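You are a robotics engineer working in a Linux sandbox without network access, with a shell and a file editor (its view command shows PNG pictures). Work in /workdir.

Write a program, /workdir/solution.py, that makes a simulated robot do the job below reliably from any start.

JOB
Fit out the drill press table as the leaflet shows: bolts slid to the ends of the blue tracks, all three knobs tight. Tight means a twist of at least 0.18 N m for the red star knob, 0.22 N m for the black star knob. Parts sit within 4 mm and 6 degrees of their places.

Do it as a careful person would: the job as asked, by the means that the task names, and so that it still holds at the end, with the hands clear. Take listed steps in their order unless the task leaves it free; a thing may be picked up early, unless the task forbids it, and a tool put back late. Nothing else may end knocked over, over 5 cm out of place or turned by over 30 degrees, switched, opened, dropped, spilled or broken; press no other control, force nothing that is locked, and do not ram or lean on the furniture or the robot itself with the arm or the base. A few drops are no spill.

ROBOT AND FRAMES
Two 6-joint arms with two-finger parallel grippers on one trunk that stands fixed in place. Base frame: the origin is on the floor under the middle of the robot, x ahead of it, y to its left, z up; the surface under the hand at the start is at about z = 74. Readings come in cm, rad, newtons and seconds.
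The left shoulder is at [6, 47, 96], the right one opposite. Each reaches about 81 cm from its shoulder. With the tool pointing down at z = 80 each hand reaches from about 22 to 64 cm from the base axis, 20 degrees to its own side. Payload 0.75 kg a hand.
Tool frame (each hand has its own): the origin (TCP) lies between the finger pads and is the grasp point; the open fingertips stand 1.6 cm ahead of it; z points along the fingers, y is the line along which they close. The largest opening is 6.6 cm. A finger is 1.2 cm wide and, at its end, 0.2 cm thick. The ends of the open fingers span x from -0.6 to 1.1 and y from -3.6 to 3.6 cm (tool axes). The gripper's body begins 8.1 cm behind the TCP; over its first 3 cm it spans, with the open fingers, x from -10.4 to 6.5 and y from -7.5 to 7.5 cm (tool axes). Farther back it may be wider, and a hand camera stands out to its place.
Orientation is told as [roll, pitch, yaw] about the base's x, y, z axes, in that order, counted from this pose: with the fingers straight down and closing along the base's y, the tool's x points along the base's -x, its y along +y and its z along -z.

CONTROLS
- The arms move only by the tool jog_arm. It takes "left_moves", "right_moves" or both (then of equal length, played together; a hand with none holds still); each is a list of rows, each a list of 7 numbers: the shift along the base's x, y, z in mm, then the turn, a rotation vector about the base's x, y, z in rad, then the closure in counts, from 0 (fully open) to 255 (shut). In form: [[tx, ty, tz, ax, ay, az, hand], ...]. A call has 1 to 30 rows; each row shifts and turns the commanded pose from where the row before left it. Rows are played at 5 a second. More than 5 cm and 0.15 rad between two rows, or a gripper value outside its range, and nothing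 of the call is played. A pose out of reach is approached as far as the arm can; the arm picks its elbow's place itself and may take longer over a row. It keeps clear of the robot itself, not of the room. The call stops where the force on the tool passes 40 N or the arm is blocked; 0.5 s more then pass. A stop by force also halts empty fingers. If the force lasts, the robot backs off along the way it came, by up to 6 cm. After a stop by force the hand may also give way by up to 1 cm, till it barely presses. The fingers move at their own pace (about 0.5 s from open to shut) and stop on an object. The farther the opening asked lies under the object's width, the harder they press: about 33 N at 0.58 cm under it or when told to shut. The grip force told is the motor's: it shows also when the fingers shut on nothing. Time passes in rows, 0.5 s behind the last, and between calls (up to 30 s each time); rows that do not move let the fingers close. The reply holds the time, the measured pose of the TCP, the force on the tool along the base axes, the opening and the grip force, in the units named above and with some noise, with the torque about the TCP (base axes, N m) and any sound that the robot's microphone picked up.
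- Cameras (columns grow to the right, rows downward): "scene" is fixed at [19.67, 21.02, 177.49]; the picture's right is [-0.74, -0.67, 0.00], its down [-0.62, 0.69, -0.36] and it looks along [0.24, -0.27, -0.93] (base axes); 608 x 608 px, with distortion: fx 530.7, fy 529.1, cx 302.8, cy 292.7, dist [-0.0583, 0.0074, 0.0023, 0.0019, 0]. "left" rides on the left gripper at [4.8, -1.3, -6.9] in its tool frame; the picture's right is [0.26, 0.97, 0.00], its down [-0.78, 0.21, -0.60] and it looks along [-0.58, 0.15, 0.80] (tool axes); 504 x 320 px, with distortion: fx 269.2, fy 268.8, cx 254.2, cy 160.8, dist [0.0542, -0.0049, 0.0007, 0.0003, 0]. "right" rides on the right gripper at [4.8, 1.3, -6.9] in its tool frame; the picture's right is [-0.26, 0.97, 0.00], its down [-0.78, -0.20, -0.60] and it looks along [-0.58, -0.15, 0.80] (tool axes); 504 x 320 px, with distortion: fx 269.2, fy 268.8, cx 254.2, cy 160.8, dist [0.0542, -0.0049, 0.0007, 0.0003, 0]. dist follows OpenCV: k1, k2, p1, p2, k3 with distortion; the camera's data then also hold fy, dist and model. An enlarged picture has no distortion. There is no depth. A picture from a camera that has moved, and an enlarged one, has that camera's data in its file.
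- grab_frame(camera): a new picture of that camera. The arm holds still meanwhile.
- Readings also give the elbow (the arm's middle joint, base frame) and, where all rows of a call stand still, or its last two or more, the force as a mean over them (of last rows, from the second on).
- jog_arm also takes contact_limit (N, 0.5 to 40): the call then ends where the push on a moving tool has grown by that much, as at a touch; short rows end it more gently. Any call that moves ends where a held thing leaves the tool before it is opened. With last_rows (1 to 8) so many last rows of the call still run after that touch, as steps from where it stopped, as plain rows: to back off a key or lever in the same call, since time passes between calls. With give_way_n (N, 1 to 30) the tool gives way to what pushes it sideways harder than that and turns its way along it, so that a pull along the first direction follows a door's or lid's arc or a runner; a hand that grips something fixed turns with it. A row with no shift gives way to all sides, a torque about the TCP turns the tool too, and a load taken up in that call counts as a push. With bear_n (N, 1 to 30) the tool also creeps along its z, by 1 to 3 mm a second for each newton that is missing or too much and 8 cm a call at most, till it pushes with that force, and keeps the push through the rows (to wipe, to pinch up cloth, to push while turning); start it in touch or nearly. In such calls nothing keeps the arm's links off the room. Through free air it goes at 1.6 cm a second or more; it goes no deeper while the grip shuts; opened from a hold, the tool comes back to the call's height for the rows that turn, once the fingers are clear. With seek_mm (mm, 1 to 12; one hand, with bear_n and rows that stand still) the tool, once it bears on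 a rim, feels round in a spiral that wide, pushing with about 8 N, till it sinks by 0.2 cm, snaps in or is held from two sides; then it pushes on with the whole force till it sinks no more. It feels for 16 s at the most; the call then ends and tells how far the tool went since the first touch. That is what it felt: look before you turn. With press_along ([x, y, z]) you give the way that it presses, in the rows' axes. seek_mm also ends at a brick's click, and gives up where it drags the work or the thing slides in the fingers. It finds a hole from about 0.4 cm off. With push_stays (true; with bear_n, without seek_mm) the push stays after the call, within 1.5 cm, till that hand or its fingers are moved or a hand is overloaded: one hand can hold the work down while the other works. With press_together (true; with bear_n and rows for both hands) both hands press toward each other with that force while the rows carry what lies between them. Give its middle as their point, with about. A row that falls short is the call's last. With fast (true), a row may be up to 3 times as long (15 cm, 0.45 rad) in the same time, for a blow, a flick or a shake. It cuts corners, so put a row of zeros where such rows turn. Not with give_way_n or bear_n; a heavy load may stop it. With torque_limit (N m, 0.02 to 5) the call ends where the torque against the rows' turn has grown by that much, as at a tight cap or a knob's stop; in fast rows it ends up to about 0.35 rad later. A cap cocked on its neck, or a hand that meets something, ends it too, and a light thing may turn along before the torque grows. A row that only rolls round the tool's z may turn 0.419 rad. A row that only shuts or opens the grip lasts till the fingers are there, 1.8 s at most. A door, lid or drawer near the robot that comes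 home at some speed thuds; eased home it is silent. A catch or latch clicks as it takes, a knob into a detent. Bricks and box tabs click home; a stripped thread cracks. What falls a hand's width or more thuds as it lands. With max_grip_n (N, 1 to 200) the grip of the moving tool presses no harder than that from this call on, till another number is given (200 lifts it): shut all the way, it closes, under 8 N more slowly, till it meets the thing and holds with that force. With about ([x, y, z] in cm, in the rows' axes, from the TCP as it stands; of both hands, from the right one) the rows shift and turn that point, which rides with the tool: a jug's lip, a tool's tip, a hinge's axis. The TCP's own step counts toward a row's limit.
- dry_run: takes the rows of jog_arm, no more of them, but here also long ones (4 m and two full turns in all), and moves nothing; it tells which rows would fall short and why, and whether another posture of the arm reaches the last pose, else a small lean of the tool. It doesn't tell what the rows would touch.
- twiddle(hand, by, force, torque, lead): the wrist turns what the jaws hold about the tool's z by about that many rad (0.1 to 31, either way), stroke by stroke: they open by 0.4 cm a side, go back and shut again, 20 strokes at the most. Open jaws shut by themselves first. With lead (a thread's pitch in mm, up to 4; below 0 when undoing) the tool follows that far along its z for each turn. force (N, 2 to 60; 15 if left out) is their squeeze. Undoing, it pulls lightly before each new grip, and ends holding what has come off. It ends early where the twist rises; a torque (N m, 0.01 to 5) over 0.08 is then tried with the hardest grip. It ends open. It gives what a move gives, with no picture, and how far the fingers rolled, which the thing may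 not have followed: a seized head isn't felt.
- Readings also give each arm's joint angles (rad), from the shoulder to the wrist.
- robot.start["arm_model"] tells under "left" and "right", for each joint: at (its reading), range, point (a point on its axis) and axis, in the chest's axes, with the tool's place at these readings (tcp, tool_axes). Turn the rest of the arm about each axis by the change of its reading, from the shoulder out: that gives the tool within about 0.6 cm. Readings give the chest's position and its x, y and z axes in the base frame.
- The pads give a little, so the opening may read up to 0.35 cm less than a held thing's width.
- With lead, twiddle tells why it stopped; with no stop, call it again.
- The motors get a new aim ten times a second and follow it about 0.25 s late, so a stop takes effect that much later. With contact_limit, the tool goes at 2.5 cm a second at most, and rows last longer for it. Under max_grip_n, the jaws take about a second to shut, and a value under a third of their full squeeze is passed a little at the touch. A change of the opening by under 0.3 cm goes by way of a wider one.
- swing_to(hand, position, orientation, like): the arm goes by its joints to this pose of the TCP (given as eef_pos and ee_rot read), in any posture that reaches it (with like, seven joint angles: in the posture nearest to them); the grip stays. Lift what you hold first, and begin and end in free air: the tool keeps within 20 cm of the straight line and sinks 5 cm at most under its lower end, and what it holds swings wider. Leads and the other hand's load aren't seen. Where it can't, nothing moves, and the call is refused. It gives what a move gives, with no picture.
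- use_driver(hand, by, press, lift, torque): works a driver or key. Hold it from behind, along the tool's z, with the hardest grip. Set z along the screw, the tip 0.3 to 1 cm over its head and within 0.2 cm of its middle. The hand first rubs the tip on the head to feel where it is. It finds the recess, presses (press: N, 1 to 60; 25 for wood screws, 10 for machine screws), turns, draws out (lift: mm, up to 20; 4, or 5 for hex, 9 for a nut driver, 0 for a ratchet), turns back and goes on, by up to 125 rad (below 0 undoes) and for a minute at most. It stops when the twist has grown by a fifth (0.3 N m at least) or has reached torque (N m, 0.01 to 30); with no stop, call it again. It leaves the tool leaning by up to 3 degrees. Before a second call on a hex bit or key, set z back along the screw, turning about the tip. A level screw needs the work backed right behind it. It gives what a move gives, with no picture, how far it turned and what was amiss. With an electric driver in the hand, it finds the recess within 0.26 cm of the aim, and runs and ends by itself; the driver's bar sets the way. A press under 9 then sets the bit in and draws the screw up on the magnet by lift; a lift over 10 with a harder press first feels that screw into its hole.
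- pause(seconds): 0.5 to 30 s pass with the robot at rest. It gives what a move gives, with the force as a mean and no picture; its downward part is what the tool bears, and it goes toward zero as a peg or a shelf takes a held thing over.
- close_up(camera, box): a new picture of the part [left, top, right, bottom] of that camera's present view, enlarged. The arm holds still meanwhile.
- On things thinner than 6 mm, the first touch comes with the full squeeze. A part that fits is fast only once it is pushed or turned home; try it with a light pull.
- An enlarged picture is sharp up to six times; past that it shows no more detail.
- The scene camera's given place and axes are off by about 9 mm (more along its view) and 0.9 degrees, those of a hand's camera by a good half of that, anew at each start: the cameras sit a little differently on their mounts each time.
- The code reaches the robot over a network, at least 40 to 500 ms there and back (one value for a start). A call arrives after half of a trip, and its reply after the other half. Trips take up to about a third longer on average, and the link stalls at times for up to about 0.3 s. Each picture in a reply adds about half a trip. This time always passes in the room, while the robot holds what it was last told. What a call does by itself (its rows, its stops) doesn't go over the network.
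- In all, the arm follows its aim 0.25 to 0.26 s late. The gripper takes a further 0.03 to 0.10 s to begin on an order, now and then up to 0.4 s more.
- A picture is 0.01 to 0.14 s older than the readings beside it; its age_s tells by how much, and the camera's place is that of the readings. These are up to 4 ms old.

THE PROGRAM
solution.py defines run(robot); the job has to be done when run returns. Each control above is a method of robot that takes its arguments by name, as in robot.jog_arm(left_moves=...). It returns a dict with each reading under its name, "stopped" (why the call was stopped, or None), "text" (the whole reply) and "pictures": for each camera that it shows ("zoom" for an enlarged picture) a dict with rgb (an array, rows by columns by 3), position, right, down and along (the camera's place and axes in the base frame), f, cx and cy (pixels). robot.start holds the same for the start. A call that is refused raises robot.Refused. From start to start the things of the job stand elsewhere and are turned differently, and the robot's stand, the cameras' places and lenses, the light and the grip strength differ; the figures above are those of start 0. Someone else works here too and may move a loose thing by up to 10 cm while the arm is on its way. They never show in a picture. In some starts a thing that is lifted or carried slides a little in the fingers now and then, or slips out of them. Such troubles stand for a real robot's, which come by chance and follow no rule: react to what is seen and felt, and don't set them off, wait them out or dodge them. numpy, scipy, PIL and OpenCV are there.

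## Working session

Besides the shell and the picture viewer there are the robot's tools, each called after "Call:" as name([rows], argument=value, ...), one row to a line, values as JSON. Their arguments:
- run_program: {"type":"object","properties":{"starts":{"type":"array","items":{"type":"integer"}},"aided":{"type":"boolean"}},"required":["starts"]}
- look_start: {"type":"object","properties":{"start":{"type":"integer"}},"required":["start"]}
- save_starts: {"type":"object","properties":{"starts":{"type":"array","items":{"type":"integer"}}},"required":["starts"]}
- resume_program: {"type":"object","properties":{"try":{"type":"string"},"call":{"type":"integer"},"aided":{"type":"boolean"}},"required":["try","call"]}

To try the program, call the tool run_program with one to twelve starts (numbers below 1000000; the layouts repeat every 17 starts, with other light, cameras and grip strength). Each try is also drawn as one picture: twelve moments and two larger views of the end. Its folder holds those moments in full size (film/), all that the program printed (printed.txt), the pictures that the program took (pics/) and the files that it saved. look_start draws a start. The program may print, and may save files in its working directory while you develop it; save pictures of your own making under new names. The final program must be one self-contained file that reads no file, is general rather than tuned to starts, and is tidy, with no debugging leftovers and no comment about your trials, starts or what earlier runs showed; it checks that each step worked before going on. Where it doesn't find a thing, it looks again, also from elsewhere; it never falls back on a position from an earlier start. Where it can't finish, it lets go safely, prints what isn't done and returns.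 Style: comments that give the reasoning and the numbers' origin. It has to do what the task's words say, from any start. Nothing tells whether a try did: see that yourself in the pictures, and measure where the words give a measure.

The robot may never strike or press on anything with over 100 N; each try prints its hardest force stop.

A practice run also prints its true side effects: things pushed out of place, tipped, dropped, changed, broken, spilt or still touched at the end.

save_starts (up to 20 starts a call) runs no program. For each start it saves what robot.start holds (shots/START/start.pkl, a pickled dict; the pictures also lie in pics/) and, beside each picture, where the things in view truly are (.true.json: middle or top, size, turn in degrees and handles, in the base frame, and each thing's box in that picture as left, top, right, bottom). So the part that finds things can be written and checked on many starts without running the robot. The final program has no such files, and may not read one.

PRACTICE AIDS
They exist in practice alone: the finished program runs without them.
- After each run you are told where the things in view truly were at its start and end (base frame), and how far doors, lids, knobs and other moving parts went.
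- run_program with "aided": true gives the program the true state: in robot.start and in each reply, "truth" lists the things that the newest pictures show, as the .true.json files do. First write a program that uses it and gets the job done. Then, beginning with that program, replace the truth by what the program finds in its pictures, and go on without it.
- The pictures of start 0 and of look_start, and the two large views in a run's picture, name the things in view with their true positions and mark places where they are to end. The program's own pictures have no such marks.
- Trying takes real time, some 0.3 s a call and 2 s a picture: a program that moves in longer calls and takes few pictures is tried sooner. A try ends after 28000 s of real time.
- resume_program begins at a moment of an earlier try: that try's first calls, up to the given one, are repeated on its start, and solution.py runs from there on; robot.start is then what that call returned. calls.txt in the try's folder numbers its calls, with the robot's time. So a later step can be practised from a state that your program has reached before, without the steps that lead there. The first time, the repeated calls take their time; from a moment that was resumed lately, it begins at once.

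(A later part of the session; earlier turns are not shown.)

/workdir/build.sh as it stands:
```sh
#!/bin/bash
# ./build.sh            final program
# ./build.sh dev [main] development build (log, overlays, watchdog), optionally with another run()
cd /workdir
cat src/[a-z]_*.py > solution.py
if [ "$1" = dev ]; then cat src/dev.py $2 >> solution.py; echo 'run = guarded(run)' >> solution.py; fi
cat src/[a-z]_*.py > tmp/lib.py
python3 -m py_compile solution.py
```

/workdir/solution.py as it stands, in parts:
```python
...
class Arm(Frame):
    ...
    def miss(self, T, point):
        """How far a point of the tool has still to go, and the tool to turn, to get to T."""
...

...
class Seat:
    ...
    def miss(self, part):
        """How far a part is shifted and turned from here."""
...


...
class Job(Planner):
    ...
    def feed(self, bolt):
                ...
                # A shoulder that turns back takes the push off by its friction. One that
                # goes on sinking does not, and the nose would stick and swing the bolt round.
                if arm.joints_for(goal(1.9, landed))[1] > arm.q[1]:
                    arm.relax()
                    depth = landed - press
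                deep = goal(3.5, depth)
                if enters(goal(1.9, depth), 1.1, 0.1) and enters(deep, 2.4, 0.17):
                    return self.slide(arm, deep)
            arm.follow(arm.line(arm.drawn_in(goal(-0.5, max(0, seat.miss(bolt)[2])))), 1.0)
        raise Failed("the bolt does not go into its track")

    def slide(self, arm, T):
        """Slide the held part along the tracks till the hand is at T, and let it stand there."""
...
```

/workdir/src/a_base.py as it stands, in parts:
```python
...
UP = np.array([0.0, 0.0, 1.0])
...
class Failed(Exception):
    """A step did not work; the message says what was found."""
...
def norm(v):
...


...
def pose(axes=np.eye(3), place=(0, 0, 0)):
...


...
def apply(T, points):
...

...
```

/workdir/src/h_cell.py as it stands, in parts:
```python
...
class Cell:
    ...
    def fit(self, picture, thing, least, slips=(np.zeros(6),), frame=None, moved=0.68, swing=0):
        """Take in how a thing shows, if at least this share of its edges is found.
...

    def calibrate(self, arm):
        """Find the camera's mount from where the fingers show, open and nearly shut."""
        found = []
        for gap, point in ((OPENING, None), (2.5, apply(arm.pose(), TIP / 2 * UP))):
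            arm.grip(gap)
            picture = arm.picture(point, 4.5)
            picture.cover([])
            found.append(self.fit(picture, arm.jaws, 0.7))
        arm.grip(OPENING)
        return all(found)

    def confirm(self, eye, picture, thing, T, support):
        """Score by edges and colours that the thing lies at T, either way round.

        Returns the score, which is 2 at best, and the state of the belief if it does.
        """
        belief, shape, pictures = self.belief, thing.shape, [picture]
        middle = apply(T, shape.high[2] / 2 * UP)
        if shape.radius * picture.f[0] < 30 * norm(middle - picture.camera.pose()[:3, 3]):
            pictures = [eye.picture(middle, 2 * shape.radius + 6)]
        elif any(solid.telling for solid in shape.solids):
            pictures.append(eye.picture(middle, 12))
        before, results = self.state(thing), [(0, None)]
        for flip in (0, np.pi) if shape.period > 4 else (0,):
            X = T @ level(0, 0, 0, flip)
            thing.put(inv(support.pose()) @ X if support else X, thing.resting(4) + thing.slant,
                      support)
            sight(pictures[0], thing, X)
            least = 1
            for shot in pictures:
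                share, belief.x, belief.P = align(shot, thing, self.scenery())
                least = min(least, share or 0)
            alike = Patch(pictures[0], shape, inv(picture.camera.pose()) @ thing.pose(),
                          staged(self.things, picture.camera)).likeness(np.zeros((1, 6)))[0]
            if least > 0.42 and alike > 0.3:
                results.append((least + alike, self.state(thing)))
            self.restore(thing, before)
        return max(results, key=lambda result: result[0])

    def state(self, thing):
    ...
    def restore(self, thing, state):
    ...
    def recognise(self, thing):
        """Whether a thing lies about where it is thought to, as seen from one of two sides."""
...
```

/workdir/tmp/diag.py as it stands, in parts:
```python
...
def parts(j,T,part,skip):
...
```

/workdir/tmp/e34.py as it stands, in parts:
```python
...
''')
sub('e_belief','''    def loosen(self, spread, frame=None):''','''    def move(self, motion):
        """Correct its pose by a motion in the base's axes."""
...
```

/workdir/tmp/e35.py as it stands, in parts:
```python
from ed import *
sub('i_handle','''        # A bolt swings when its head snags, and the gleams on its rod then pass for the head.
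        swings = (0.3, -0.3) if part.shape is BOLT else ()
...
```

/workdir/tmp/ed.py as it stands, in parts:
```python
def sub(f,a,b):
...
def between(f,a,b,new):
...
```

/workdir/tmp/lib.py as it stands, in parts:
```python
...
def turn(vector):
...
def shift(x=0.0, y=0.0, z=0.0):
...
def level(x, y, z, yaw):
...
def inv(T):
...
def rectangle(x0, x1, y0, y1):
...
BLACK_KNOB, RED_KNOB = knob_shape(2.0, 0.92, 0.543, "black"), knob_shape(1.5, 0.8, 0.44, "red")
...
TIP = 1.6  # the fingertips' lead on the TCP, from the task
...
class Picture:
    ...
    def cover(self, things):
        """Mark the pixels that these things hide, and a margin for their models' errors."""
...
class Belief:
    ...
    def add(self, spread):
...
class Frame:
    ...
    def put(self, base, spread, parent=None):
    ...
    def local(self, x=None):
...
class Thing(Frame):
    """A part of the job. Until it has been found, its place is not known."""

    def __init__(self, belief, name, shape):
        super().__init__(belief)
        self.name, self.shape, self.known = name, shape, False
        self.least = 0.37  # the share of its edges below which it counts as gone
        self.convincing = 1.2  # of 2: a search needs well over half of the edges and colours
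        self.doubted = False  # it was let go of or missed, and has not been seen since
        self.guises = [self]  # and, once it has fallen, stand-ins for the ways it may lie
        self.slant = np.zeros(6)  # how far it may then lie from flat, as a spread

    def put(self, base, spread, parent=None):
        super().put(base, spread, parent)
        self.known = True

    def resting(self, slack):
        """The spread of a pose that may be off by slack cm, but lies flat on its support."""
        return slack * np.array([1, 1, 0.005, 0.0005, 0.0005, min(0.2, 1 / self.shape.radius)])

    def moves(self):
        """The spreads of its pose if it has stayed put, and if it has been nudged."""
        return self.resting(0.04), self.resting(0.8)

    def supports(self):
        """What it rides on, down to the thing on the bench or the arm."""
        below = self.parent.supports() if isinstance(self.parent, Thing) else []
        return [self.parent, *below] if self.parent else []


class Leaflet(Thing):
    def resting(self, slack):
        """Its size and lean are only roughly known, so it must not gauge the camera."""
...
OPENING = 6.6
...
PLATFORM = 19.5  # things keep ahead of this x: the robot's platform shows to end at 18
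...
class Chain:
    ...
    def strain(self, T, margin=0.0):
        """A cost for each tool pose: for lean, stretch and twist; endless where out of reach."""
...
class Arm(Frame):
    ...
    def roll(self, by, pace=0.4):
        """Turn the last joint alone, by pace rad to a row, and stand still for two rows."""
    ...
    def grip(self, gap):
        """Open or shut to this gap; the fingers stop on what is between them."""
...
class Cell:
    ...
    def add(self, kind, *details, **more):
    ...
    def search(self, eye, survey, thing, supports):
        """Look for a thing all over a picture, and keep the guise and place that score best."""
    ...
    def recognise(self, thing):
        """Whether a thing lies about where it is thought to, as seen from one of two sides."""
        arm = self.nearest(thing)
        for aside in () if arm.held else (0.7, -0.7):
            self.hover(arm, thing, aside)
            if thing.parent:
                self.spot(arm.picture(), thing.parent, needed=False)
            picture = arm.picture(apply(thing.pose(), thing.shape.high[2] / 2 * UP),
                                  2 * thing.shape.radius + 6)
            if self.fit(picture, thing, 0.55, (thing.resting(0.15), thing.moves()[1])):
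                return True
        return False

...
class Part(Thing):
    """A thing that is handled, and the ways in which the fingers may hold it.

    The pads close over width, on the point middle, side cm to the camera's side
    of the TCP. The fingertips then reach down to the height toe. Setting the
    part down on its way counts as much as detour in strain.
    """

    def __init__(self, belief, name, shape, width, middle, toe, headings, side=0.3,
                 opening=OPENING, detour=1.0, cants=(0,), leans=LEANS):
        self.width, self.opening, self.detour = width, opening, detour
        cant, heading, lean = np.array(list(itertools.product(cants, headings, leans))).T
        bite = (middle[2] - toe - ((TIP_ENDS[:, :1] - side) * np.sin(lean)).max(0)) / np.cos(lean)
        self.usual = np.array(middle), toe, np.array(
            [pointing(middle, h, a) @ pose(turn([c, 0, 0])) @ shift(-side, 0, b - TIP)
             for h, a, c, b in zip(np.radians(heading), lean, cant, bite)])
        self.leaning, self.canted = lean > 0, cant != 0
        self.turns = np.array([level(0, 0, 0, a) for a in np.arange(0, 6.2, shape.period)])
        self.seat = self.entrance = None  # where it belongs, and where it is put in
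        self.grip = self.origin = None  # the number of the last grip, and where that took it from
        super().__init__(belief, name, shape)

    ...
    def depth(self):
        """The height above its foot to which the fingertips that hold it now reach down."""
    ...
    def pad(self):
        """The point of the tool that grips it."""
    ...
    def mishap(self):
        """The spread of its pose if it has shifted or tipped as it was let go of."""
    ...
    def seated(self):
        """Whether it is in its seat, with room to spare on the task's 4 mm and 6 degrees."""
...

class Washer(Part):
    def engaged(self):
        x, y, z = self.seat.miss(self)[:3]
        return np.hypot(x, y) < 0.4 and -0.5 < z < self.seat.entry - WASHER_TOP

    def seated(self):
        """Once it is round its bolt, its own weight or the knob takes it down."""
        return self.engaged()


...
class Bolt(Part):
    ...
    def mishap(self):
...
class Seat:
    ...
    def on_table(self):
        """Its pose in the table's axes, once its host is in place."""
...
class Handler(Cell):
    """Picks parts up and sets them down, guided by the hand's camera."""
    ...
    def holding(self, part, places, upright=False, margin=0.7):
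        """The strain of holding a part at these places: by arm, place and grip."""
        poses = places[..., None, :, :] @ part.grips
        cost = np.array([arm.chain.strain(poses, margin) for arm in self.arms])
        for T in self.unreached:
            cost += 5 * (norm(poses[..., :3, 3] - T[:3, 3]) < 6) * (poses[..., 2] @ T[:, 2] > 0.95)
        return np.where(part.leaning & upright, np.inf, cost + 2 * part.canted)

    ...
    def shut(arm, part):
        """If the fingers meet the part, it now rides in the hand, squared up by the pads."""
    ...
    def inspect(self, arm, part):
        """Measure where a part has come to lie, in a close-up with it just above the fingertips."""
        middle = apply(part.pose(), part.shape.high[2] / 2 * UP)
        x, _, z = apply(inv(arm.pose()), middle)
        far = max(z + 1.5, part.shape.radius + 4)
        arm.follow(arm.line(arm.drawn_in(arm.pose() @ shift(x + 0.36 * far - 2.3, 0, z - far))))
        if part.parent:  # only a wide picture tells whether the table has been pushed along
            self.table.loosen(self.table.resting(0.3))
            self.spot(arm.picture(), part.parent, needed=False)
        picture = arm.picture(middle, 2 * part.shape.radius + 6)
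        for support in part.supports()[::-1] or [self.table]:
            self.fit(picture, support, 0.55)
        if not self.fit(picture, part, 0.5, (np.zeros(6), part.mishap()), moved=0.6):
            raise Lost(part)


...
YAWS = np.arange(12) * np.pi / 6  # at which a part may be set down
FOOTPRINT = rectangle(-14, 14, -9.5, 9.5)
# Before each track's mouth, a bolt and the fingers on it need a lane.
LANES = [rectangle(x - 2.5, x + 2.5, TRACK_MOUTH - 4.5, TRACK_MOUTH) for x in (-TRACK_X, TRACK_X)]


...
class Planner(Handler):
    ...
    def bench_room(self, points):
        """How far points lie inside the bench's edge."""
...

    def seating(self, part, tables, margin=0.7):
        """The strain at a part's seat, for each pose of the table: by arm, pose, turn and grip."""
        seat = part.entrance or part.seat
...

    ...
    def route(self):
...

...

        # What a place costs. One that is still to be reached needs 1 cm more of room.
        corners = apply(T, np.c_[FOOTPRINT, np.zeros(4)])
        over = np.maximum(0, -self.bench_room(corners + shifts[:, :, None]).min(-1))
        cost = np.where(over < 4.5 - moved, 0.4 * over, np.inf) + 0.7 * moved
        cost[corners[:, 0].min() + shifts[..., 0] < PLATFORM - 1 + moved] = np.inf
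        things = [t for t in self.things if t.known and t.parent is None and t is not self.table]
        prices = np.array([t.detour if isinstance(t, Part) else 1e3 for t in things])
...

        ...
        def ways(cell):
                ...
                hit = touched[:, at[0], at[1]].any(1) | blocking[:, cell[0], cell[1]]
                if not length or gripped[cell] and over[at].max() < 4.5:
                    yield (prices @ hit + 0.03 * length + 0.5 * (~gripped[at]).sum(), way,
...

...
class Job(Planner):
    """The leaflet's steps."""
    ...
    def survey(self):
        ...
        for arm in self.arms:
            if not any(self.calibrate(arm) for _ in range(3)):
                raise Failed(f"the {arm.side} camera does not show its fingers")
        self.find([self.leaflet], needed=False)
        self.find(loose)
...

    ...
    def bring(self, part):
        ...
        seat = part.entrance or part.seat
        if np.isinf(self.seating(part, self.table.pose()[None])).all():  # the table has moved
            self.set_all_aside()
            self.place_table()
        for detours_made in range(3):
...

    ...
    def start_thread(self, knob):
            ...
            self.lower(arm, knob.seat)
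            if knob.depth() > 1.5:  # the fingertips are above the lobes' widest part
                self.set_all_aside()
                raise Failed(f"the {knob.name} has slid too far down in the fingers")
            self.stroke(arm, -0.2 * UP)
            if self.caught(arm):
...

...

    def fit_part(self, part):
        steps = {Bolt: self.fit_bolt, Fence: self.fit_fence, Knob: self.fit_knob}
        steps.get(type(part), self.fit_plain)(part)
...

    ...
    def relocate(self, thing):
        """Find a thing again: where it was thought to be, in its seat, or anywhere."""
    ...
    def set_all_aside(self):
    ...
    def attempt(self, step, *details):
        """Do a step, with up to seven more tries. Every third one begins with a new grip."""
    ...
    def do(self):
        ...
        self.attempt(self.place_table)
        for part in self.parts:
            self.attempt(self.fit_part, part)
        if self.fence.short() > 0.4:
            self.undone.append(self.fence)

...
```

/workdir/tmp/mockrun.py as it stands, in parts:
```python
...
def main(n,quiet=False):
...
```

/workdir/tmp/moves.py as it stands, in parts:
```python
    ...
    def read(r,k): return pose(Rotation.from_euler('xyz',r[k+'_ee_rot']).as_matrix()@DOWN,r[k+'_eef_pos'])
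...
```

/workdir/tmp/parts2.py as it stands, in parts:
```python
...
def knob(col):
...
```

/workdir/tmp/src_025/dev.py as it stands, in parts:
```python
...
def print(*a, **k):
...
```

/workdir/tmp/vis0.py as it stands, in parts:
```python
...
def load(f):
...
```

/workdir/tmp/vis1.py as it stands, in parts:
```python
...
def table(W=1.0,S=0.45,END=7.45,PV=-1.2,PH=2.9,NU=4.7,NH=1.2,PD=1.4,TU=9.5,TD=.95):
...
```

```bash
cd /workdir; cat > tmp/e26.py <<'E'
from ed import *
between('h_cell','    def calibrate(self, arm):','    def confirm(','''    def calibrate(self, arm):
        """Find the camera's mount from where the fingers show, open and nearly shut."""
        def shown(gap, point=None):
            arm.grip(gap)
            picture = arm.picture(point, 4.5)
            picture.cover([])
            return self.fit(picture, arm.jaws, 0.7)

        for _ in range(3):
            before = self.state(arm.jaws)
            found = shown(OPENING) and shown(2.5, apply(arm.pose(), TIP / 2 * UP))
            arm.grip(OPENING)
            if found:
                return
            # A line in the room may pass for a finger's edge, so change what lies behind them.
            self.restore(arm.jaws, before)
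            arm.roll(0.4)
            arm.parked = None
        raise Failed(f"the {arm.side} camera does not show its fingers")

''')
sub('k_job','''            if not any(self.calibrate(arm) for _ in range(3)):
                raise Failed(f"the {arm.side} camera does not show its fingers")
''','''            self.calibrate(arm)
''')
sub('k_job','''            if knob.depth() > 1.5:  # the fingertips are above the lobes' widest part
                self.set_all_aside()
                raise Failed(f"the {knob.name} has slid too far down in the fingers")
''','''            # The fingertips must reach past the lobes' widest part. And a knob that
            # leans from the wrist's axis by more than the pads give would rock the table.
            if knob.depth() > 1.5 or norm(knob.local()[:2, 2]) > 0.15:
                self.set_all_aside()
                raise Failed(f"the {knob.name} has slipped too far in the fingers")
''')
sub('k_job','''        if np.isinf(self.seating(part, self.table.pose()[None])).all():  # the table has moved
            self.set_all_aside()
''','''        # The table may have been pushed out of reach, or towards the bench's edge.
        if (np.isinf(self.seating(part, self.table.pose()[None])).all()
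                or self.overhang() > OVERHANG):
            self.set_all_aside()
''')
sub('j_plan','''FOOTPRINT = rectangle(-14, 14, -9.5, 9.5)
''','''FOOTPRINT = rectangle(-14, 14, -9.5, 9.5)
CORNERS = np.c_[FOOTPRINT, np.zeros(4)]
OVERHANG = 4.5  # cm past the bench's edge, at which it still takes 20 N on a knob to tip the table
''')
sub('j_plan','''    def seating(self, part, tables''','''    def overhang(self, shifts=np.zeros(3)):
        """How far the table juts out over the bench's edge, after each of these shifts."""
        corners = apply(self.table.pose(), CORNERS) + shifts[..., None, :]
        return np.maximum(0, -self.bench_room(corners).min(-1))

    def seating(self, part, tables''')
sub('j_plan','''        corners = apply(T, np.c_[FOOTPRINT, np.zeros(4)])
        over = np.maximum(0, -self.bench_room(corners + shifts[:, :, None]).min(-1))
        cost = np.where(over < 4.5 - moved, 0.4 * over, np.inf) + 0.7 * moved
        cost[corners[:, 0].min() + shifts[..., 0] < PLATFORM - 1 + moved] = np.inf
''','''        over = self.overhang(shifts)
        cost = np.where(over < OVERHANG - moved, 0.4 * over, np.inf) + 0.7 * moved
        cost[apply(T, CORNERS)[:, 0].min() + shifts[..., 0] < PLATFORM - 1 + moved] = np.inf
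''')
sub('j_plan','''gripped[cell] and over[at].max() < 4.5:''','''gripped[cell] and over[at].max() < max(OVERHANG, over[here] + 0.1):''')
sub('k_job','''    def fit_part(self, part):
''','''    def check_washers(self):
        """A washer lies loose till its knob is on, so it may have to be put on again."""
        for washer in self.washers:
            if (any(part.seat.host is washer.seat.host for part in self.undone)
                    and washer not in self.undone and not self.recognise(washer)):
                self.relocate(washer)
            if washer not in self.undone and not washer.seated():
                self.undone.insert(0, washer)

    def fit_part(self, part):
''')
sub('k_job','''        for part in self.parts:
            self.attempt(self.fit_part, part)
''','''        for _ in range(2 * len(self.parts)):
            if self.undone[0].shape is BLACK_KNOB:
                self.attempt(self.check_washers)
            self.attempt(self.fit_part, self.undone[0])
            if not self.undone:
                break
''')
E
cat tmp/ed.py; PYTHONPATH=tmp python3 tmp/e26.py; grep -n "def confirm" src/h_cell.py
python3 - <<'E'
import json,numpy as np
for n in ['315_zoom','319_left','323_zoom','328_left','331_zoom','333_zoom','335_zoom','341_left']:
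    d=json.load(open(f'/workdir/runs/025_start512/pics/{n}.json')); print(n,d['position'],np.round(d['along'],2),np.round(d['right'],2),d['f'])
E
grep -n "washer" runs/024_start410/trace.txt | head -14 | cut -c1-250; cat tmp/mockall.sh; grep -n "class Lost" -A8 src/a_base.py
```

```text
def sub(f,a,b):
    s=open('/workdir/src/'+f.replace('.py','')+'.py').read(); assert a in s,(f,a[:70]); open('/workdir/src/'+f.replace('.py','')+'.py','w').write(s.replace(a,b,1))
def between(f,a,b,new):
    s=open('/workdir/src/'+f.replace('.py','')+'.py').read(); i=s.index(a); j=s.index(b,i+1) if b else len(s); open('/workdir/src/'+f.replace('.py','')+'.py','w').write(s[:i]+new+s[j:])
83:    def confirm(self, eye, picture, thing, T, support):
315_zoom [32.65, -7.28, 80.02] [ 0.72 -0.61 -0.33] [ 0.6   0.79 -0.14] 418.1
319_left [30.43, 29.73, 89.43] [-0.62 -0.7  -0.36] [ 0.78 -0.61 -0.14] 269.2
323_zoom [30.42, 29.73, 86.29] [-0.61 -0.7  -0.36] [ 0.78 -0.61 -0.14] 418.1
328_left [30.47, 29.97, 89.42] [-0.61 -0.7  -0.37] [ 0.78 -0.61 -0.14] 269.2
331_zoom [33.65, 32.81, 83.9] [-0.69 -0.73  0.02] [ 0.72 -0.68 -0.12] 554.9
333_zoom [33.83, 32.99, 82.73] [-0.69 -0.73  0.01] [ 0.72 -0.68 -0.11] 580.7
335_zoom [34.02, 32.97, 82.37] [-0.69 -0.72 -0.  ] [ 0.72 -0.69 -0.11] 580.7
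341_left [36.23, 34.55, 84.7] [-0.7  -0.71 -0.  ] [ 0.71 -0.7  -0.11] 269.2
67:[267 t510] grasp left washer True gap 2.16 lean 36 miss [ 0.1  -0.1   0.12] <hardw 0.93, washe 0.97, hardw 0.88, washe 0.97, washe 0.96>
68:[272 t522] watch miss [-0.4   0.6   4.03] [-17. -12.   1.] hand [-0.11  0.07  1.23] F [-10.   5.   2.] washer bel [ 9.    6.85 10.16] y59 t20.6 <washe 0.49 0.48 0.57 0.51 0.66, table 0.60 0.58, fence 0.78, bolt 1.00>
69:[275 t531] watch miss [0.04 0.06 2.11] [8. 4. 0.] hand [-0.51  0.05  1.12] F [-10.   2.   6.] washer bel [9.48 6.33 8.2 ] y60 t8.8 <washe 0.41 0.36 0.69, table -1.00, fence 0.76 0.75, bolt 0.97>
70:[277 t536] watch miss [ 0.38 -0.16  0.71] [6. 2. 0.] hand [-0.44 -0.03  0.73] F [ 2. -2.  5.] washer bel [9.81 6.13 6.78] y58 t6.4 <washe 0.57 0.60 0.58 0.58 0.57, table -1.00, fence 0.69 0.70, bolt 0.92>
71:[279 t540] !! Trying again: the washer is not to be made out in the hand. <washe 0.29 0.54 0.48 0.45 -1.00>
73:[292 t568] recognise washer False <washe 0.26 0.28, table 0.85, fence 0.74 0.74, bolt -1.00, washe 0.52 0.56>
75:[304 t595] recognise washer False <washe 0.26 0.25, table 0.86, fence 0.78 0.78, bolt -1.00, washe 0.15 0.62>
76:[312 t610] recognise washer False <washe 0.29 0.21, table 0.87, fence 0.74 0.74, bolt -1.00, washe 0.22 0.49>
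77:   confirm #317 washer [ 47. -74.  74.] 0.28 0.00
78:   confirm #318 washer [ 58.  -15.5  74. ] 0.12 0.00
79:   confirm #319 washer [61.  57.5 74. ] 0.05 0.00
80:   confirm #320 washer [36.5 60.  74. ] -1.00 0.00
81:   confirm #326 washer [ 47. -74.  74.] 0.28 0.00
82:   confirm #327 washer [ 53.  -57.5  74. ] 0.07 0.00
cd /workdir/tmp/w; L=${@:-$(seq 0 16)}
echo $L | tr ' ' '\n' | OMP_NUM_THREADS=1 xargs -P2 -I{} sh -c 'timeout 250 python3 ../mockrun.py {} > m{}.txt 2>&1'
for n in $L; do echo "$n: aside: $(grep '] set_aside' m$n.txt | awk '{print $5}' | tr '\n' ' ') pulls $(grep -c ' pull ' m$n.txt) leans $(grep '] grasp' m$n.txt | sed 's/.*grasp \(.\)[a-z]* \(..\).*lean \([0-9]*\).*/\1\2\3/' | tr '\n' ' ') $(grep 'Giving\|Error' m$n.txt | tail -1) $(tail -1 m$n.txt | cut -d' ' -f1,2)"; done
33:class Lost(Failed):
34-    """A thing is not where it was thought to be."""
35-
36-    def __init__(self, thing):
37-        super().__init__(f"the {thing.name} is not where it was")
38-        thing.doubted = True
39-
40-
41-# ---------------------------------------------------------------- poses
```

```bash
cd /workdir; for f in runs/02[0-4]_*/trace.txt; do grep -A2 "grasp .* washer True" $f | grep -v '^--' | python3 -c "
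import sys,re
L=sys.stdin.read().split('\n'); o=[]
for i,l in enumerate(L):
    if 'grasp' in l and 'washer' in l:
        h=[re.search(r'hand \[([^]]*)\]',m) for m in L[i+1:i+3]]; s=[re.search(r'<washe ([0-9. ]*)',m) for m in L[i+1:i+3]]
        o.append(l.split()[3][0]+re.search(r'lean (\d+)',l)[1]+' z'+'/'.join(x[1].split()[2] for x in h if x)+' s'+'/'.join(max(x[1].split()) for x in s if x and x[1].split()))
print('$f'[5:17],o)"; done; grep -h '] grasp' tmp/w/m[0-9]*.txt | grep washer | sed 's/.*grasp \(.\)[a-z]* \(..\).*lean \([0-9]*\).*/\3/' | sort | uniq -c | tr '\n' ' '; grep -l "washer.*lean 3[16]" tmp/w/m[0-9]*.txt; grep -n "def strain" -A22 src/f_arm.py; cat tmp/teleall.sh
```

```text
022_start208 ['r25 z-0.02/-0.04 s0.92/0.94', 'r0 z-0.07/-0.09 s0.95/0.93']
022_start212 ['r10 z-0.18/-0.14 s0.83/0.83', 'l1 z0.04/0.05 s0.75/0.87', 'r10 z-0.18/-0.19 s0.88/0.91']
022_start213 ['r0 z-0.02/-0.04 s0.93/0.85', 'l10 z0.09/0.07 s0.84/0.97']
022_start215 ['r0 z-0.11/-0.11 s0.96/0.95', 'r0 z-0.14/-0.14 s0.96/0.96']
022_start216 []
022_start219 ['r10 z-0.19/-0.2 s0.86/0.89', 'r0 z-0.07/-0.08 s0.88/0.91']
022_start227 ['r32 z-0.1/-0.11 s0.96/0.96', 'r0 z-0.13/-0.14 s0.93/0.97']
022_start229 ['r10 z-0.2/-0.21 s0.80/0.92', 'r10 z-0.16/-0.17 s0.86/0.95']
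022_start239 ['r0 z-0.01/-0.03 s0.95/0.98', 'r3 z0.13/0.13 s0.96/0.96', 'r0 z-0.16/-0.17 s0.93/1.00']
022_start68/ []
022_start71/ ['r0 z0.04/0.05 s0.95/0.97', 'l0 z0.02/0.02 s0.98/0.98', 'r0 z-0.05/-0.05 s0.96/0.97']
022_start73/ []
023_start201 []
023_start203 []
023_start205 ['r0 z s', 'r0 z0.07/0.05 s0.95/0.93', 'r0 z-0.06/-0.07 s0.92/0.97']
023_start206 []
023_start210 ['r31 z-0.22/-0.23 s0.92/0.95', 'r0 z-0.25/-0.27 s0.95/0.98']
023_start306 ['r0 z-0.06/-0.07 s0.95/0.98', 'r0 z-0.12/-0.12 s0.92/0.93']
023_start309 ['r0 z-0.09/-0.08 s0.96/0.99', 'l10 z0.04/0.03 s0.81/0.98', 'r0 z-0.15/-0.15 s0.87/0.87']
023_start311 ['r25 z-0.16/-0.16 s0.88/0.94', 'r0 z-0.13/-0.13 s0.94/0.95']
023_start313 ['r25 z-0.07/-0.08 s0.89/0.94', 'r0 z-0.06/-0.07 s0.96/0.98']
023_start315 ['r0 z-0.08/-0.09 s1.00/0.94', 'l10 z0.01/0.04 s0.80/0.79', 'r0 z-0.01/-0.01 s0.91/0.97']
023_start316 ['r0 z-0.03/-0.03 s0.98/0.99', 'l10 z0.05/0.05 s0.89/0.95', 'r0 z-0.02/-0.02 s0.97/0.99']
023_start318 ['r10 z-0.14/-0.15 s0.89/0.93', 'r10 z-0.04/-0.05 s0.85/0.98']
024_start408 ['r0 z0./-0. s0.92/0.98', 'r1 z-0.15/-0.16 s1.00/0.98']
024_start409 ['r0 z-0.03/-0. s0.98/0.98', 'r0 z-0.03/-0.04 s0.87/0.89']
024_start410 ['l36 z1.23/1.12 s0.66/0.69', 'l0 z0.03/0.02 s0.99/1.00', 'r0 z-0.13/-0.15 s0.92/0.99']
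024_start411 ['r0 z-0.03/-0.04 s0.95/0.99', 'l0 z s', 'l0 z0.05/0.04 s0.93/0.98', 'r11 z-0.13/-0.14 s0.81/0.96']
024_start412 ['r25 z-0.05/-0.05 s0.93/0.97', 'r0 z-0.14/-0.15 s0.89/0.94']
024_start413 ['r25 z0.02/0.02 s0.91/0.96', 'r1 z-0.11/-0.11 s0.94/1.00']
024_start414 ['r31 z-0.09/-0.1 s0.87/0.95', 'r0 z-0.14/-0.15 s0.95/0.95']
024_start415 ['r25 z-0.06/-0.06 s0.89/0.96', 'r0 z-0.08/-0.08 s0.94/0.98']
024_start416 ['r10 z-0.12/-0.11 s0.88/0.87', 'r10 z-0.03/-0.04 s0.79/0.93']
024_start418 ['r0 z0.01/0.01 s0.98/0.95', 'l10 z0.05/0.07 s0.81/0.85', 'r0 z-0.09/-0.1 s0.97/0.99']
024_start421 ['r10 z-0.17/-0.18 s0.87/0.92', 'r1 z-0.13/-0.14 s0.97/0.97']
024_start424 ['r10 z-0.16/-0.16 s0.98/0.96', 'r0 z-0.07/-0.07 s0.98/0.94']
     42 0       6 10       1 18       1 25       1 31       1 36 tmp/w/m2.txt
tmp/w/m4.txt
63:    def strain(self, T, margin=0.0):
64-        """A cost for each tool pose: for lean, stretch and twist; endless where out of reach."""
65-        along, spare = T[..., :3, 2], self.spare(T)
66-        out = T[..., :3, 3] - self.hand * along - self.shoulder
67-        far, out = norm(out), unit(out)
68-        side = unit(np.cross(UP, out))
69-        drop = np.arccos(np.clip((self.fore ** 2 + far ** 2 - self.upper ** 2)
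70-                                 / (2 * self.fore * far), -1, 1))[..., None]
71-        fore = out * np.cos(drop) - np.cross(out, side) * np.sin(drop)
72-        bend = np.arccos(np.clip((fore * along).sum(-1), -1, 1))
73-        roll = np.arctan2((along * side).sum(-1), (along * np.cross(side, fore)).sum(-1))
74-        # The cosine of the last joint's angle: 1 with the camera on the shoulder's side.
75-        facing = (T[..., :3, 1] * unit(np.cross(fore, along))).sum(-1)
76-        cost = (6 * (1 + along[..., 2]) + 0.12 * np.maximum(0, 4.3 + margin - spare)
77-                + 0.1 * (1 - facing) ** 2 + 0.1 * roll ** 2 + np.maximum(0, 0.7 - bend))
78-        # The wrist is singular with the tool along the forearm; the rest are the joints' ends.
79-        return np.where((spare > STRETCH + margin) & (off_platform(T) > margin) & (far > 20)
80-                        & (bend > 0.35) & (bend < 2.0) & (abs(roll) < 1.8)
81-                        & (facing > 0.03 * margin - 0.977), cost, np.inf)
82-
83-    def inverse(self, T):
84-        along = T[:3, 2]
85-        q = np.r_[self.zero + self.reach_out(T[:3, 3] - self.hand * along), 0, 0, 0]
cd /workdir; export OMP_NUM_THREADS=1; (python3 tmp/tele.py 0 2 4 6 8 10 12 14 16 > tmp/w/ta.txt 2>&1 & python3 tmp/tele.py 1 3 5 7 9 11 13 15 > tmp/w/tb.txt 2>&1; wait); sort -n tmp/w/ta.txt tmp/w/tb.txt
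```

```bash
cd /workdir; cat > tmp/e27.py <<'E'
from ed import *
between('k_job','    def check_washers(self):','    def fit_part(','''    def check_washers(self):
        """A washer lies loose till its knob is on, so it may have to be put on again."""
        bare = [knob.seat.host for knob in self.knobs if knob in self.undone]
        for washer in self.washers:
            if washer.seat.host in bare and washer not in self.undone:
                if not self.recognise(washer):
                    self.relocate(washer)
                if not washer.seated():
                    self.undone.insert(0, washer)

''')
sub('i_handle','''    part down on its way counts as much as detour in strain.
    """

''','''    part down on its way counts as much as detour in strain.
    """

    STEEPEST = np.inf  # the lean beyond which a grip is a last resort

''')
sub('i_handle','''        self.leaning, self.canted = lean > 0, cant != 0
''','''        self.leaning, self.canted = lean > 0, cant != 0
        self.awkward = 2 * self.canted + 3 * (lean > self.STEEPEST)
''')
sub('i_handle','cost + 2 * part.canted)','cost + part.awkward)')
sub('i_handle','''class Washer(Part):
''','''class Washer(Part):
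    STEEPEST = 0.6  # the camera then sees it nearly edge-on, and cannot tell how it tilts
    PLAIN = 0.66  # a bare bolt and the wood's grain pass for up to 0.6 of its edges

''')
sub('i_handle','''        if not self.fit(picture, part, 0.5, (np.zeros(6), part.mishap()), moved=0.6):
''','''        if not self.fit(picture, part, part.PLAIN - 0.05, (np.zeros(6), part.mishap()),
                        moved=part.PLAIN + 0.05):
''')
sub('h_cell','''self.fit(picture, thing, 0.55, (thing.resting(0.15)''','''self.fit(picture, thing, thing.PLAIN, (thing.resting(0.15)''')
sub('e_belief','''its place is not known."""

''','''its place is not known."""

    PLAIN = 0.55  # the share of its edges that a clear view must show

''')
E
PYTHONPATH=tmp python3 tmp/e27.py; ./build.sh dev; sed -n 1,200p tmp/mockrun.py | head -c 2500; grep -n "def " tmp/mock.py; bash tmp/mockall.sh 2 13
```

```text
"""Kinematic run of the whole job with perception stubbed by the truth."""
import sys,os; os.environ['MOCK']='1'; sys.path[:0]=['/workdir','/workdir/tmp']
import numpy as np, solution as S, mock
from lay import truth
def main(n,quiet=False):
    tr=truth(n); R=mock.Mock(n)
    def find(j,things,again=False,needed=True):
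        for a in j.arms: j.park(a)
        if not len(j.outline):
            o=S.Survey(S.Picture(R.start['pictures']['scene'],j.camera)).bench(np.zeros((0,3))); o=S.apply(j.camera.pose(),o); j.outline=S.apply(S.inv(j.camera.pose()),np.c_[S.rectangle(min(27,np.sort(o[:,0])[1]),88,-60,70),np.full(4,74)])
        k=0
        for t in things:
            if t.name=='leaflet': t.put(S.level(67,2,74,-np.pi/2),np.zeros(6)); continue
            key={'table':'press table','black knob':'black','red knob':'red star','fence':'cherry fence'}.get(t.name,t.name)
            g=[x for x in tr if key in x['name']]; x=g[k if key=='black' else 0]; k+=key=='black'
            t.put(S.level(*x['centre'][:2],74,np.radians(x['yaw'])),np.zeros(6))
    S.Cell.find=find; S.Cell.fit=lambda j,p,t,*a,**k:(setattr(t,'doubted',False),True)[1]; S.Picture.cover=lambda *a:None
    g=S.Arm.grip
    def grip(a,gap):
        import inspect
        f=inspect.currentframe().f_back
        g(a,f.f_locals['part'].width if gap==0 and 'part' in f.f_locals else gap)
    S.Arm.grip=grip
    def twist(a):
        k=a.held; k.n=getattr(k,'n',0)+1; return 0.5 if k.n>8 else 0.03
    S.Arm.twist=twist
    m=S.Seat.miss
    def miss(seat,part):
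        r=m(seat,part)
        if seat is part.entrance: r[2]=max(r[2],-0.1)
        return r
    S.Seat.miss=miss
    c=S.Job.caught
    S.Job.caught=staticmethod(lambda a:(c(a),True)[1])
    S.run(R)
if __name__=='__main__': main(int(sys.argv[1]))
7:    def __init__(s,n):
15:    def reply(s):
24:    def jog_arm(s,left_moves=None,right_moves=None,**kw):
35:    def pic(s,k):
40:    def grab_frame(s,camera): return dict(text='',pictures={camera:s.pic(camera)})
41:    def close_up(s,camera,box): return dict(text='',pictures={'zoom':s.pic(camera)})
42:    def swing_to(s,hand,position,orientation,like=None):
44:    def pause(s,seconds): s.t+=seconds; return s.reply()
45:    def twiddle(s,hand,**kw): s.a[hand]['g']=0; return s.reply()
2: aside: block knob bel knob knob  pulls 1 leans lst0 lbl0 lta0 lbo18 lbo0 lbo25 lbo0 lin0 lfe0 rwa0 lwa0 rwa0 lbl0 rbl18 lbl0 lst0 rre0 lre0   end; pictures
13: aside: knob bel  pulls 3 leans rre0 lta25 rta18 rbo18 rbo10 rbo10 rbo0 lin10 rin0 lfe18 rwa0 rwa0 rbl0 rbl0 lst10 rre0   end; pictures
```

```bash
cd /workdir; p=runs/025_start523/pics; python3 tmp/mont.py 6 0.62 tmp/m522.png $p/{229_right,233_zoom,236_zoom,238_zoom,245_right,264_right,280_right,283_zoom,286_zoom,291_zoom,296_right,305_right,308_zoom,315_zoom,319_zoom,321_zoom,328_right,347_right}.png; python3 - <<'E'
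import json,numpy as np
for n in ['229_right','233_zoom','236_zoom','238_zoom','280_right','283_zoom','286_zoom','291_zoom','296_right','305_right','308_zoom','315_zoom','319_zoom','321_zoom']:
    d=json.load(open(f'/workdir/runs/025_start523/pics/{n}.json')); print(n,d['position'],np.round(d['along'],2))
E
cat > tmp/mockinj.py <<'E'
import sys; sys.path.insert(0,'/workdir/tmp')
import mockrun; from mockrun import S,np
n,mode=int(sys.argv[1]),sys.argv[2]
fp=S.Job.fit_part; done=set()
def fit_part(j,p):
    fp(j,p); i=j.parts.index(p)
    if i in done: return
    done.add(i)
    if mode=='push' and i in (1,2,3):
        j.table.put(S.shift(-(7-j.overhang()),0,0)@j.table.pose(),np.zeros(6)); print('PUSHED',j.overhang())
    if mode=='wash' and i in (5,6):
        w=j.washers[i-5+0 if i==5 else 1]; w.put(S.level(-6.6*np.sign(-w.seat.on_table()[0,3]),-4,S.TABLE_TOP,0),np.zeros(6),j.table); print('MOVED washer')
S.Job.fit_part=fit_part
sh=S.Handler.shut; tilted=set()
def shut(a,p):
    r=sh(a,p)
    if mode=='wash' and isinstance(p,S.Knob) and p not in tilted and len(done)>=6:
        tilted.add(p); m=S.shift(*p.pad()); p.put(m@S.pose(S.turn([0,0.3*(-1)**len(tilted),0]))@S.inv(m)@p.local(),np.zeros(6),a); print('TILTED')
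    return r
S.Handler.shut=staticmethod(shut)
mockrun.main(n)
E
cd tmp/w; export OMP_NUM_THREADS=1; (timeout 250 python3 ../mockinj.py 13 push > i1.txt 2>&1 & timeout 250 python3 ../mockinj.py 14 wash > i2.txt 2>&1; wait); for f in i1 i2; do grep "PUSHED\|MOVED\|TILTED\|!!\|Giving\|Error\| pull \| hook \|set_aside\|fit_part\|All parts\|Not done" $f.txt | cut -c1-110; echo; done
```

```text
229_right [36.96, -6.86, 89.26] [ 0.64  0.58 -0.51]
233_zoom [45.49, -9.11, 85.91] [ 0.64  0.63 -0.43]
236_zoom [43.64, -8.68, 84.23] [ 0.66  0.62 -0.42]
238_zoom [42.14, -8.43, 84.24] [ 0.66  0.63 -0.42]
280_right [38.0, -25.75, 91.06] [ 0.4   0.58 -0.71]
283_zoom [43.91, -26.87, 87.99] [ 0.4   0.58 -0.71]
286_zoom [42.28, -26.48, 86.83] [ 0.4   0.58 -0.71]
291_zoom [43.47, -30.09, 85.98] [ 0.37  0.85 -0.37]
296_right [34.31, -28.26, 88.97] [ 0.37  0.86 -0.36]
305_right [36.04, -12.65, 89.5] [-0.47 -0.76 -0.45]
308_zoom [45.4, -13.98, 86.66] [-0.52 -0.75 -0.41]
315_zoom [45.61, -14.06, 86.39] [-0.53 -0.75 -0.4 ]
319_zoom [44.3, -13.77, 85.63] [-0.54 -0.74 -0.41]
321_zoom [42.84, -13.53, 85.65] [-0.54 -0.74 -0.41]
[55 t86] set_aside red knob bel [-44.07  -4.39   1.1 ] y-79 t0.0 | true-bel [14.05 11.59 -0.  ] y20 tilt 0 <>
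[74 t120] hook tab 5.4/0 har 0.0/0 fen 0.0/0 ins 0.0/0 sto 0.0/0 bla 0.0/0 bla 0.0/0 red 18.2/-20 leaf True of
[74 t120] pull tab 5.4/0 har 0.0/0 fen 0.0/0 ins 0.0/0 sto 0.0/0 bla 0.0/0 bla 0.0/0 red 18.2/-20 leaf True of
[94 t154] pull tab 11.6/-0 har 0.0/0 fen 0.0/0 ins 0.0/0 sto 0.0/0 bla 0.0/0 bla 0.0/0 red 18.2/-20 leaf True 
[118 t195] pull tab 20.5/-0 har 0.0/0 fen 0.0/0 ins 0.0/0 sto 0.0/0 bla 0.0/0 bla 0.0/0 red 18.2/-20 leaf True
PUSHED 6.999999999999968
[235 t370] pull tab 13.6/-0 har 0.0/0 fen 0.0/0 ins 0.0/0 sto 0.0/0 bla 0.0/0 bla 0.0/0 red 18.2/-20 leaf True
PUSHED 6.99999999999995
[286 t455] hook tab 18.6/-0 har 0.0/0 fen 0.0/0 sto 0.0/0 bla 0.0/0 bla 0.0/0 red 18.2/-20 leaf True off [0 0 
[286 t455] pull tab 18.6/-0 har 0.0/0 fen 0.0/0 sto 0.0/0 bla 0.0/0 bla 0.0/0 red 18.2/-20 leaf True off [0 0 
[302 t479] hook tab 19.8/-0 har 0.0/0 fen 0.0/0 sto 0.0/0 bla 0.0/0 bla 0.0/0 red 18.2/-20 leaf True off [0 0 
[302 t479] pull tab 19.8/-0 har 0.0/0 fen 0.0/0 sto 0.0/0 bla 0.0/0 bla 0.0/0 red 18.2/-20 leaf True off [0 0 
PUSHED 6.999999999999972
[353 t571] hook tab 20.1/-0 har 0.0/0 sto 0.0/0 bla 0.0/0 bla 0.0/0 red 18.2/-20 leaf True off [0 0 0 0 0 0] [
[353 t571] pull tab 20.1/-0 har 0.0/0 sto 0.0/0 bla 0.0/0 bla 0.0/0 red 18.2/-20 leaf True off [0 0 0 0 0 0] [
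All parts are in place and the knobs are tight.

[54 t84] set_aside black knob bel [ 8.3 31.6  1.1] y0 t0.0 | true-bel [-0.7 -5.4 -0. ] y-10 tilt 0 <>
[80 t121] set_aside red knob bel [ 2.3 33.6  1.1] y-150 t0.0 | true-bel [  4.2 -18.6  -0. ] y14 tilt 0 <>
[103 t163] pull tab 19.7/-0 har 0.0/0 fen 0.0/0 ins 0.0/0 sto 0.0/0 bla 5.4/10 bla 0.0/0 red 19.1/-14 leaf Tru
[262 t422] set_aside fence bel [ 6.6 -1.2  5.2] y-60 t0.0 | true-bel [-22.56 -19.03  -2.4 ] y82 tilt 0 <>
MOVED washer
[385 t607] set_aside washer bel [-0.   -1.2   2.53] y60 t0.0 | true-bel [-9.88 40.48 -0.23] y-6 tilt 0 <>
TILTED
[459 t720] set_aside black knob bel [-2.17 14.94  1.1 ] y-30 t0.0 | true-bel [ 9.72 11.28 -0.  ] y20 tilt 0 <>
MOVED washer
TILTED
[653 t1077] set_aside black knob bel [12.2 -1.2  3.5] y120 t0.0 | true-bel [-4.66 27.42 -2.4 ] y-10 tilt 0 <>
[803 t1368] set_aside stop block bel [ 6.6 -6.6  4.3] y180 t0.0 | true-bel [  4.76 -19.88  -2.4 ] y-55 tilt 0 
TILTED
[870 t1470] set_aside red knob bel [-0.  -1.2  3.5] y180 t0.0 | true-bel [ 6.47 16.21 -2.4 ] y-16 tilt 0 <>
All parts are in place and the knobs are tight.
```

View /workdir/tmp/m522.png

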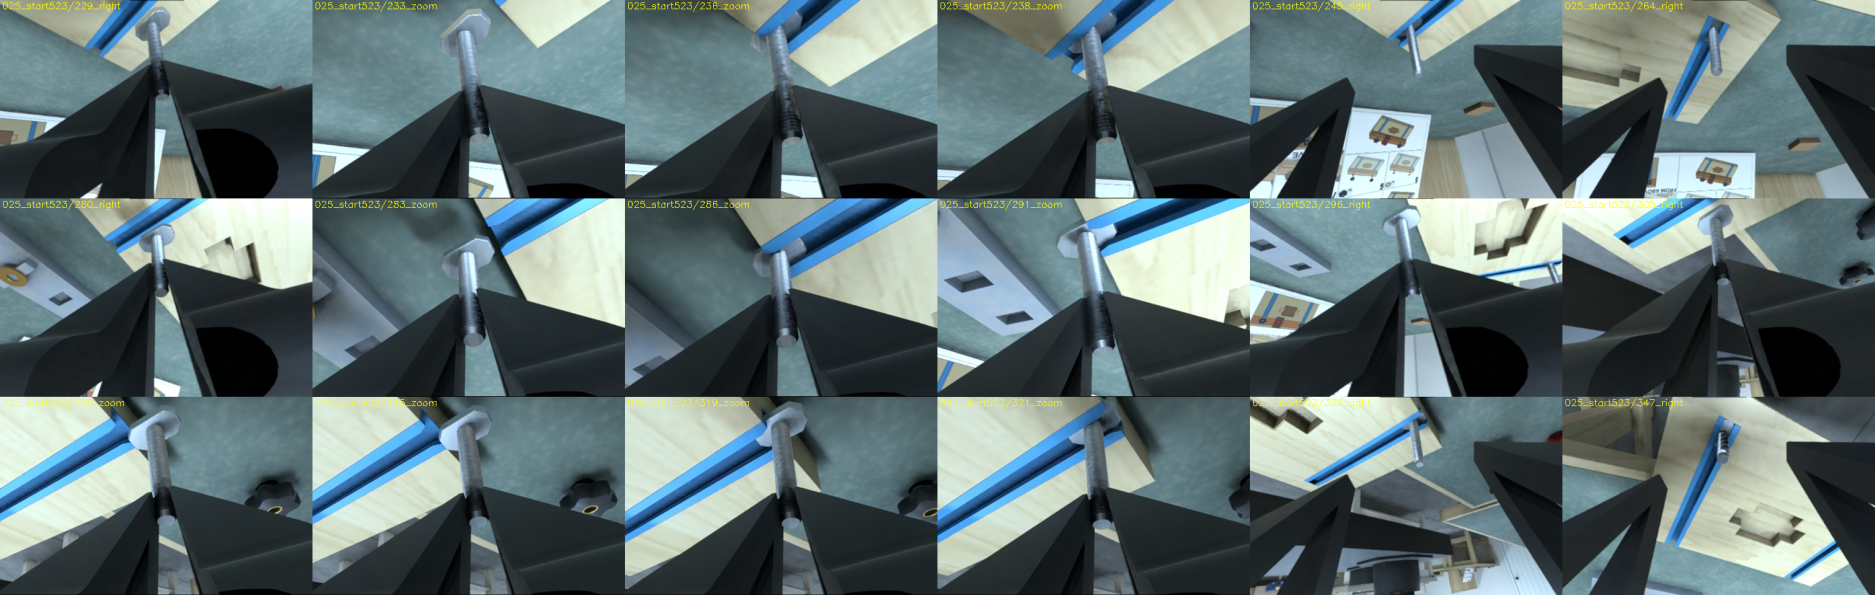

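```bash
cd /workdir; cat > tmp/e28.py <<'E'
from ed import *
sub('k_job','''        if (np.isinf(self.seating(part, self.table.pose()[None])).all()
                or self.overhang() > OVERHANG):
''','''        if np.isinf(self.seating(part, self.table.pose()[None])).all() or self.teeters():
''')
sub('j_plan','''    def seating(self, part, tables''','''    def teeters(self):
        """Whether it juts out too far, by more than the edge's place is in doubt."""
        return self.overhang() > OVERHANG + 0.5

    def seating(self, part, tables''')
sub('k_job','''max(0, seat.miss(bolt)[2])))), 1.0)
''','''max(0, seat.miss(bolt)[2])))), 1.0)
            if self.teeters():
                break
''')
E
PYTHONPATH=tmp python3 tmp/e28.py; ./build.sh dev; cd tmp/w; export OMP_NUM_THREADS=1; (timeout 250 python3 ../mockinj.py 12 push > i1.txt 2>&1 & timeout 250 python3 ../mockinj.py 4 wash > i2.txt 2>&1; wait); for f in i1 i2; do grep "PUSHED\|MOVED\|TILTED\|Trying\|Giving\|Error\| pull \|All parts\|Not done" $f.txt | cut -c1-70; echo; done; cd /workdir; ./build.sh; awk 'length>100' solution.py | wc -l; python3 -m pyflakes solution.py 2>&1 | head; grep -c "Dev\.\|development" solution.py; python3 -c "import solution"; cp solution.py tmp/solution_026.py; rm -rf tmp/src_026; cp -r src tmp/src_026
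```

```text
[54 t94] pull tab 12.9/-0 har 0.0/0 fen 0.0/0 ins 0.0/0 sto 0.0/0 bla 
PUSHED 6.99999999999995
[176 t291] pull tab 13.0/-0 har 0.0/0 fen 0.0/0 ins 0.0/0 sto 0.0/0 bl
PUSHED 6.999999999999957
[226 t376] pull tab 14.5/-0 har 0.0/0 fen 0.0/0 sto 0.0/0 bla 0.0/0 bl
[242 t399] pull tab 13.1/-0 har 0.0/0 fen 0.0/0 sto 0.0/0 bla 0.0/0 bl
PUSHED 6.999999999999957
[319 t531] pull tab 13.1/-0 har 0.0/0 sto 0.0/0 bla 0.0/0 bla 0.0/0 re
All parts are in place and the knobs are tight.

[51 t92] pull tab 20.9/-0 har 0.0/0 fen 0.0/0 ins 0.0/0 sto 0.0/0 bla 
MOVED washer
TILTED
MOVED washer
Trying again: no hand can take the washer where it has to go.
Trying again: no hand can take the washer where it has to go.
Trying again: no hand can take the washer where it has to go.
Trying again: no hand can take the washer where it has to go.
Trying again: no hand can take the washer where it has to go.
Trying again: no hand can take the washer where it has to go.
Trying again: no hand can take the washer where it has to go.
Giving up: no hand can take the washer where it has to go.
Not done: washer, black knob, stop block, red knob

0
python3.13: No module named pyflakes
0
```

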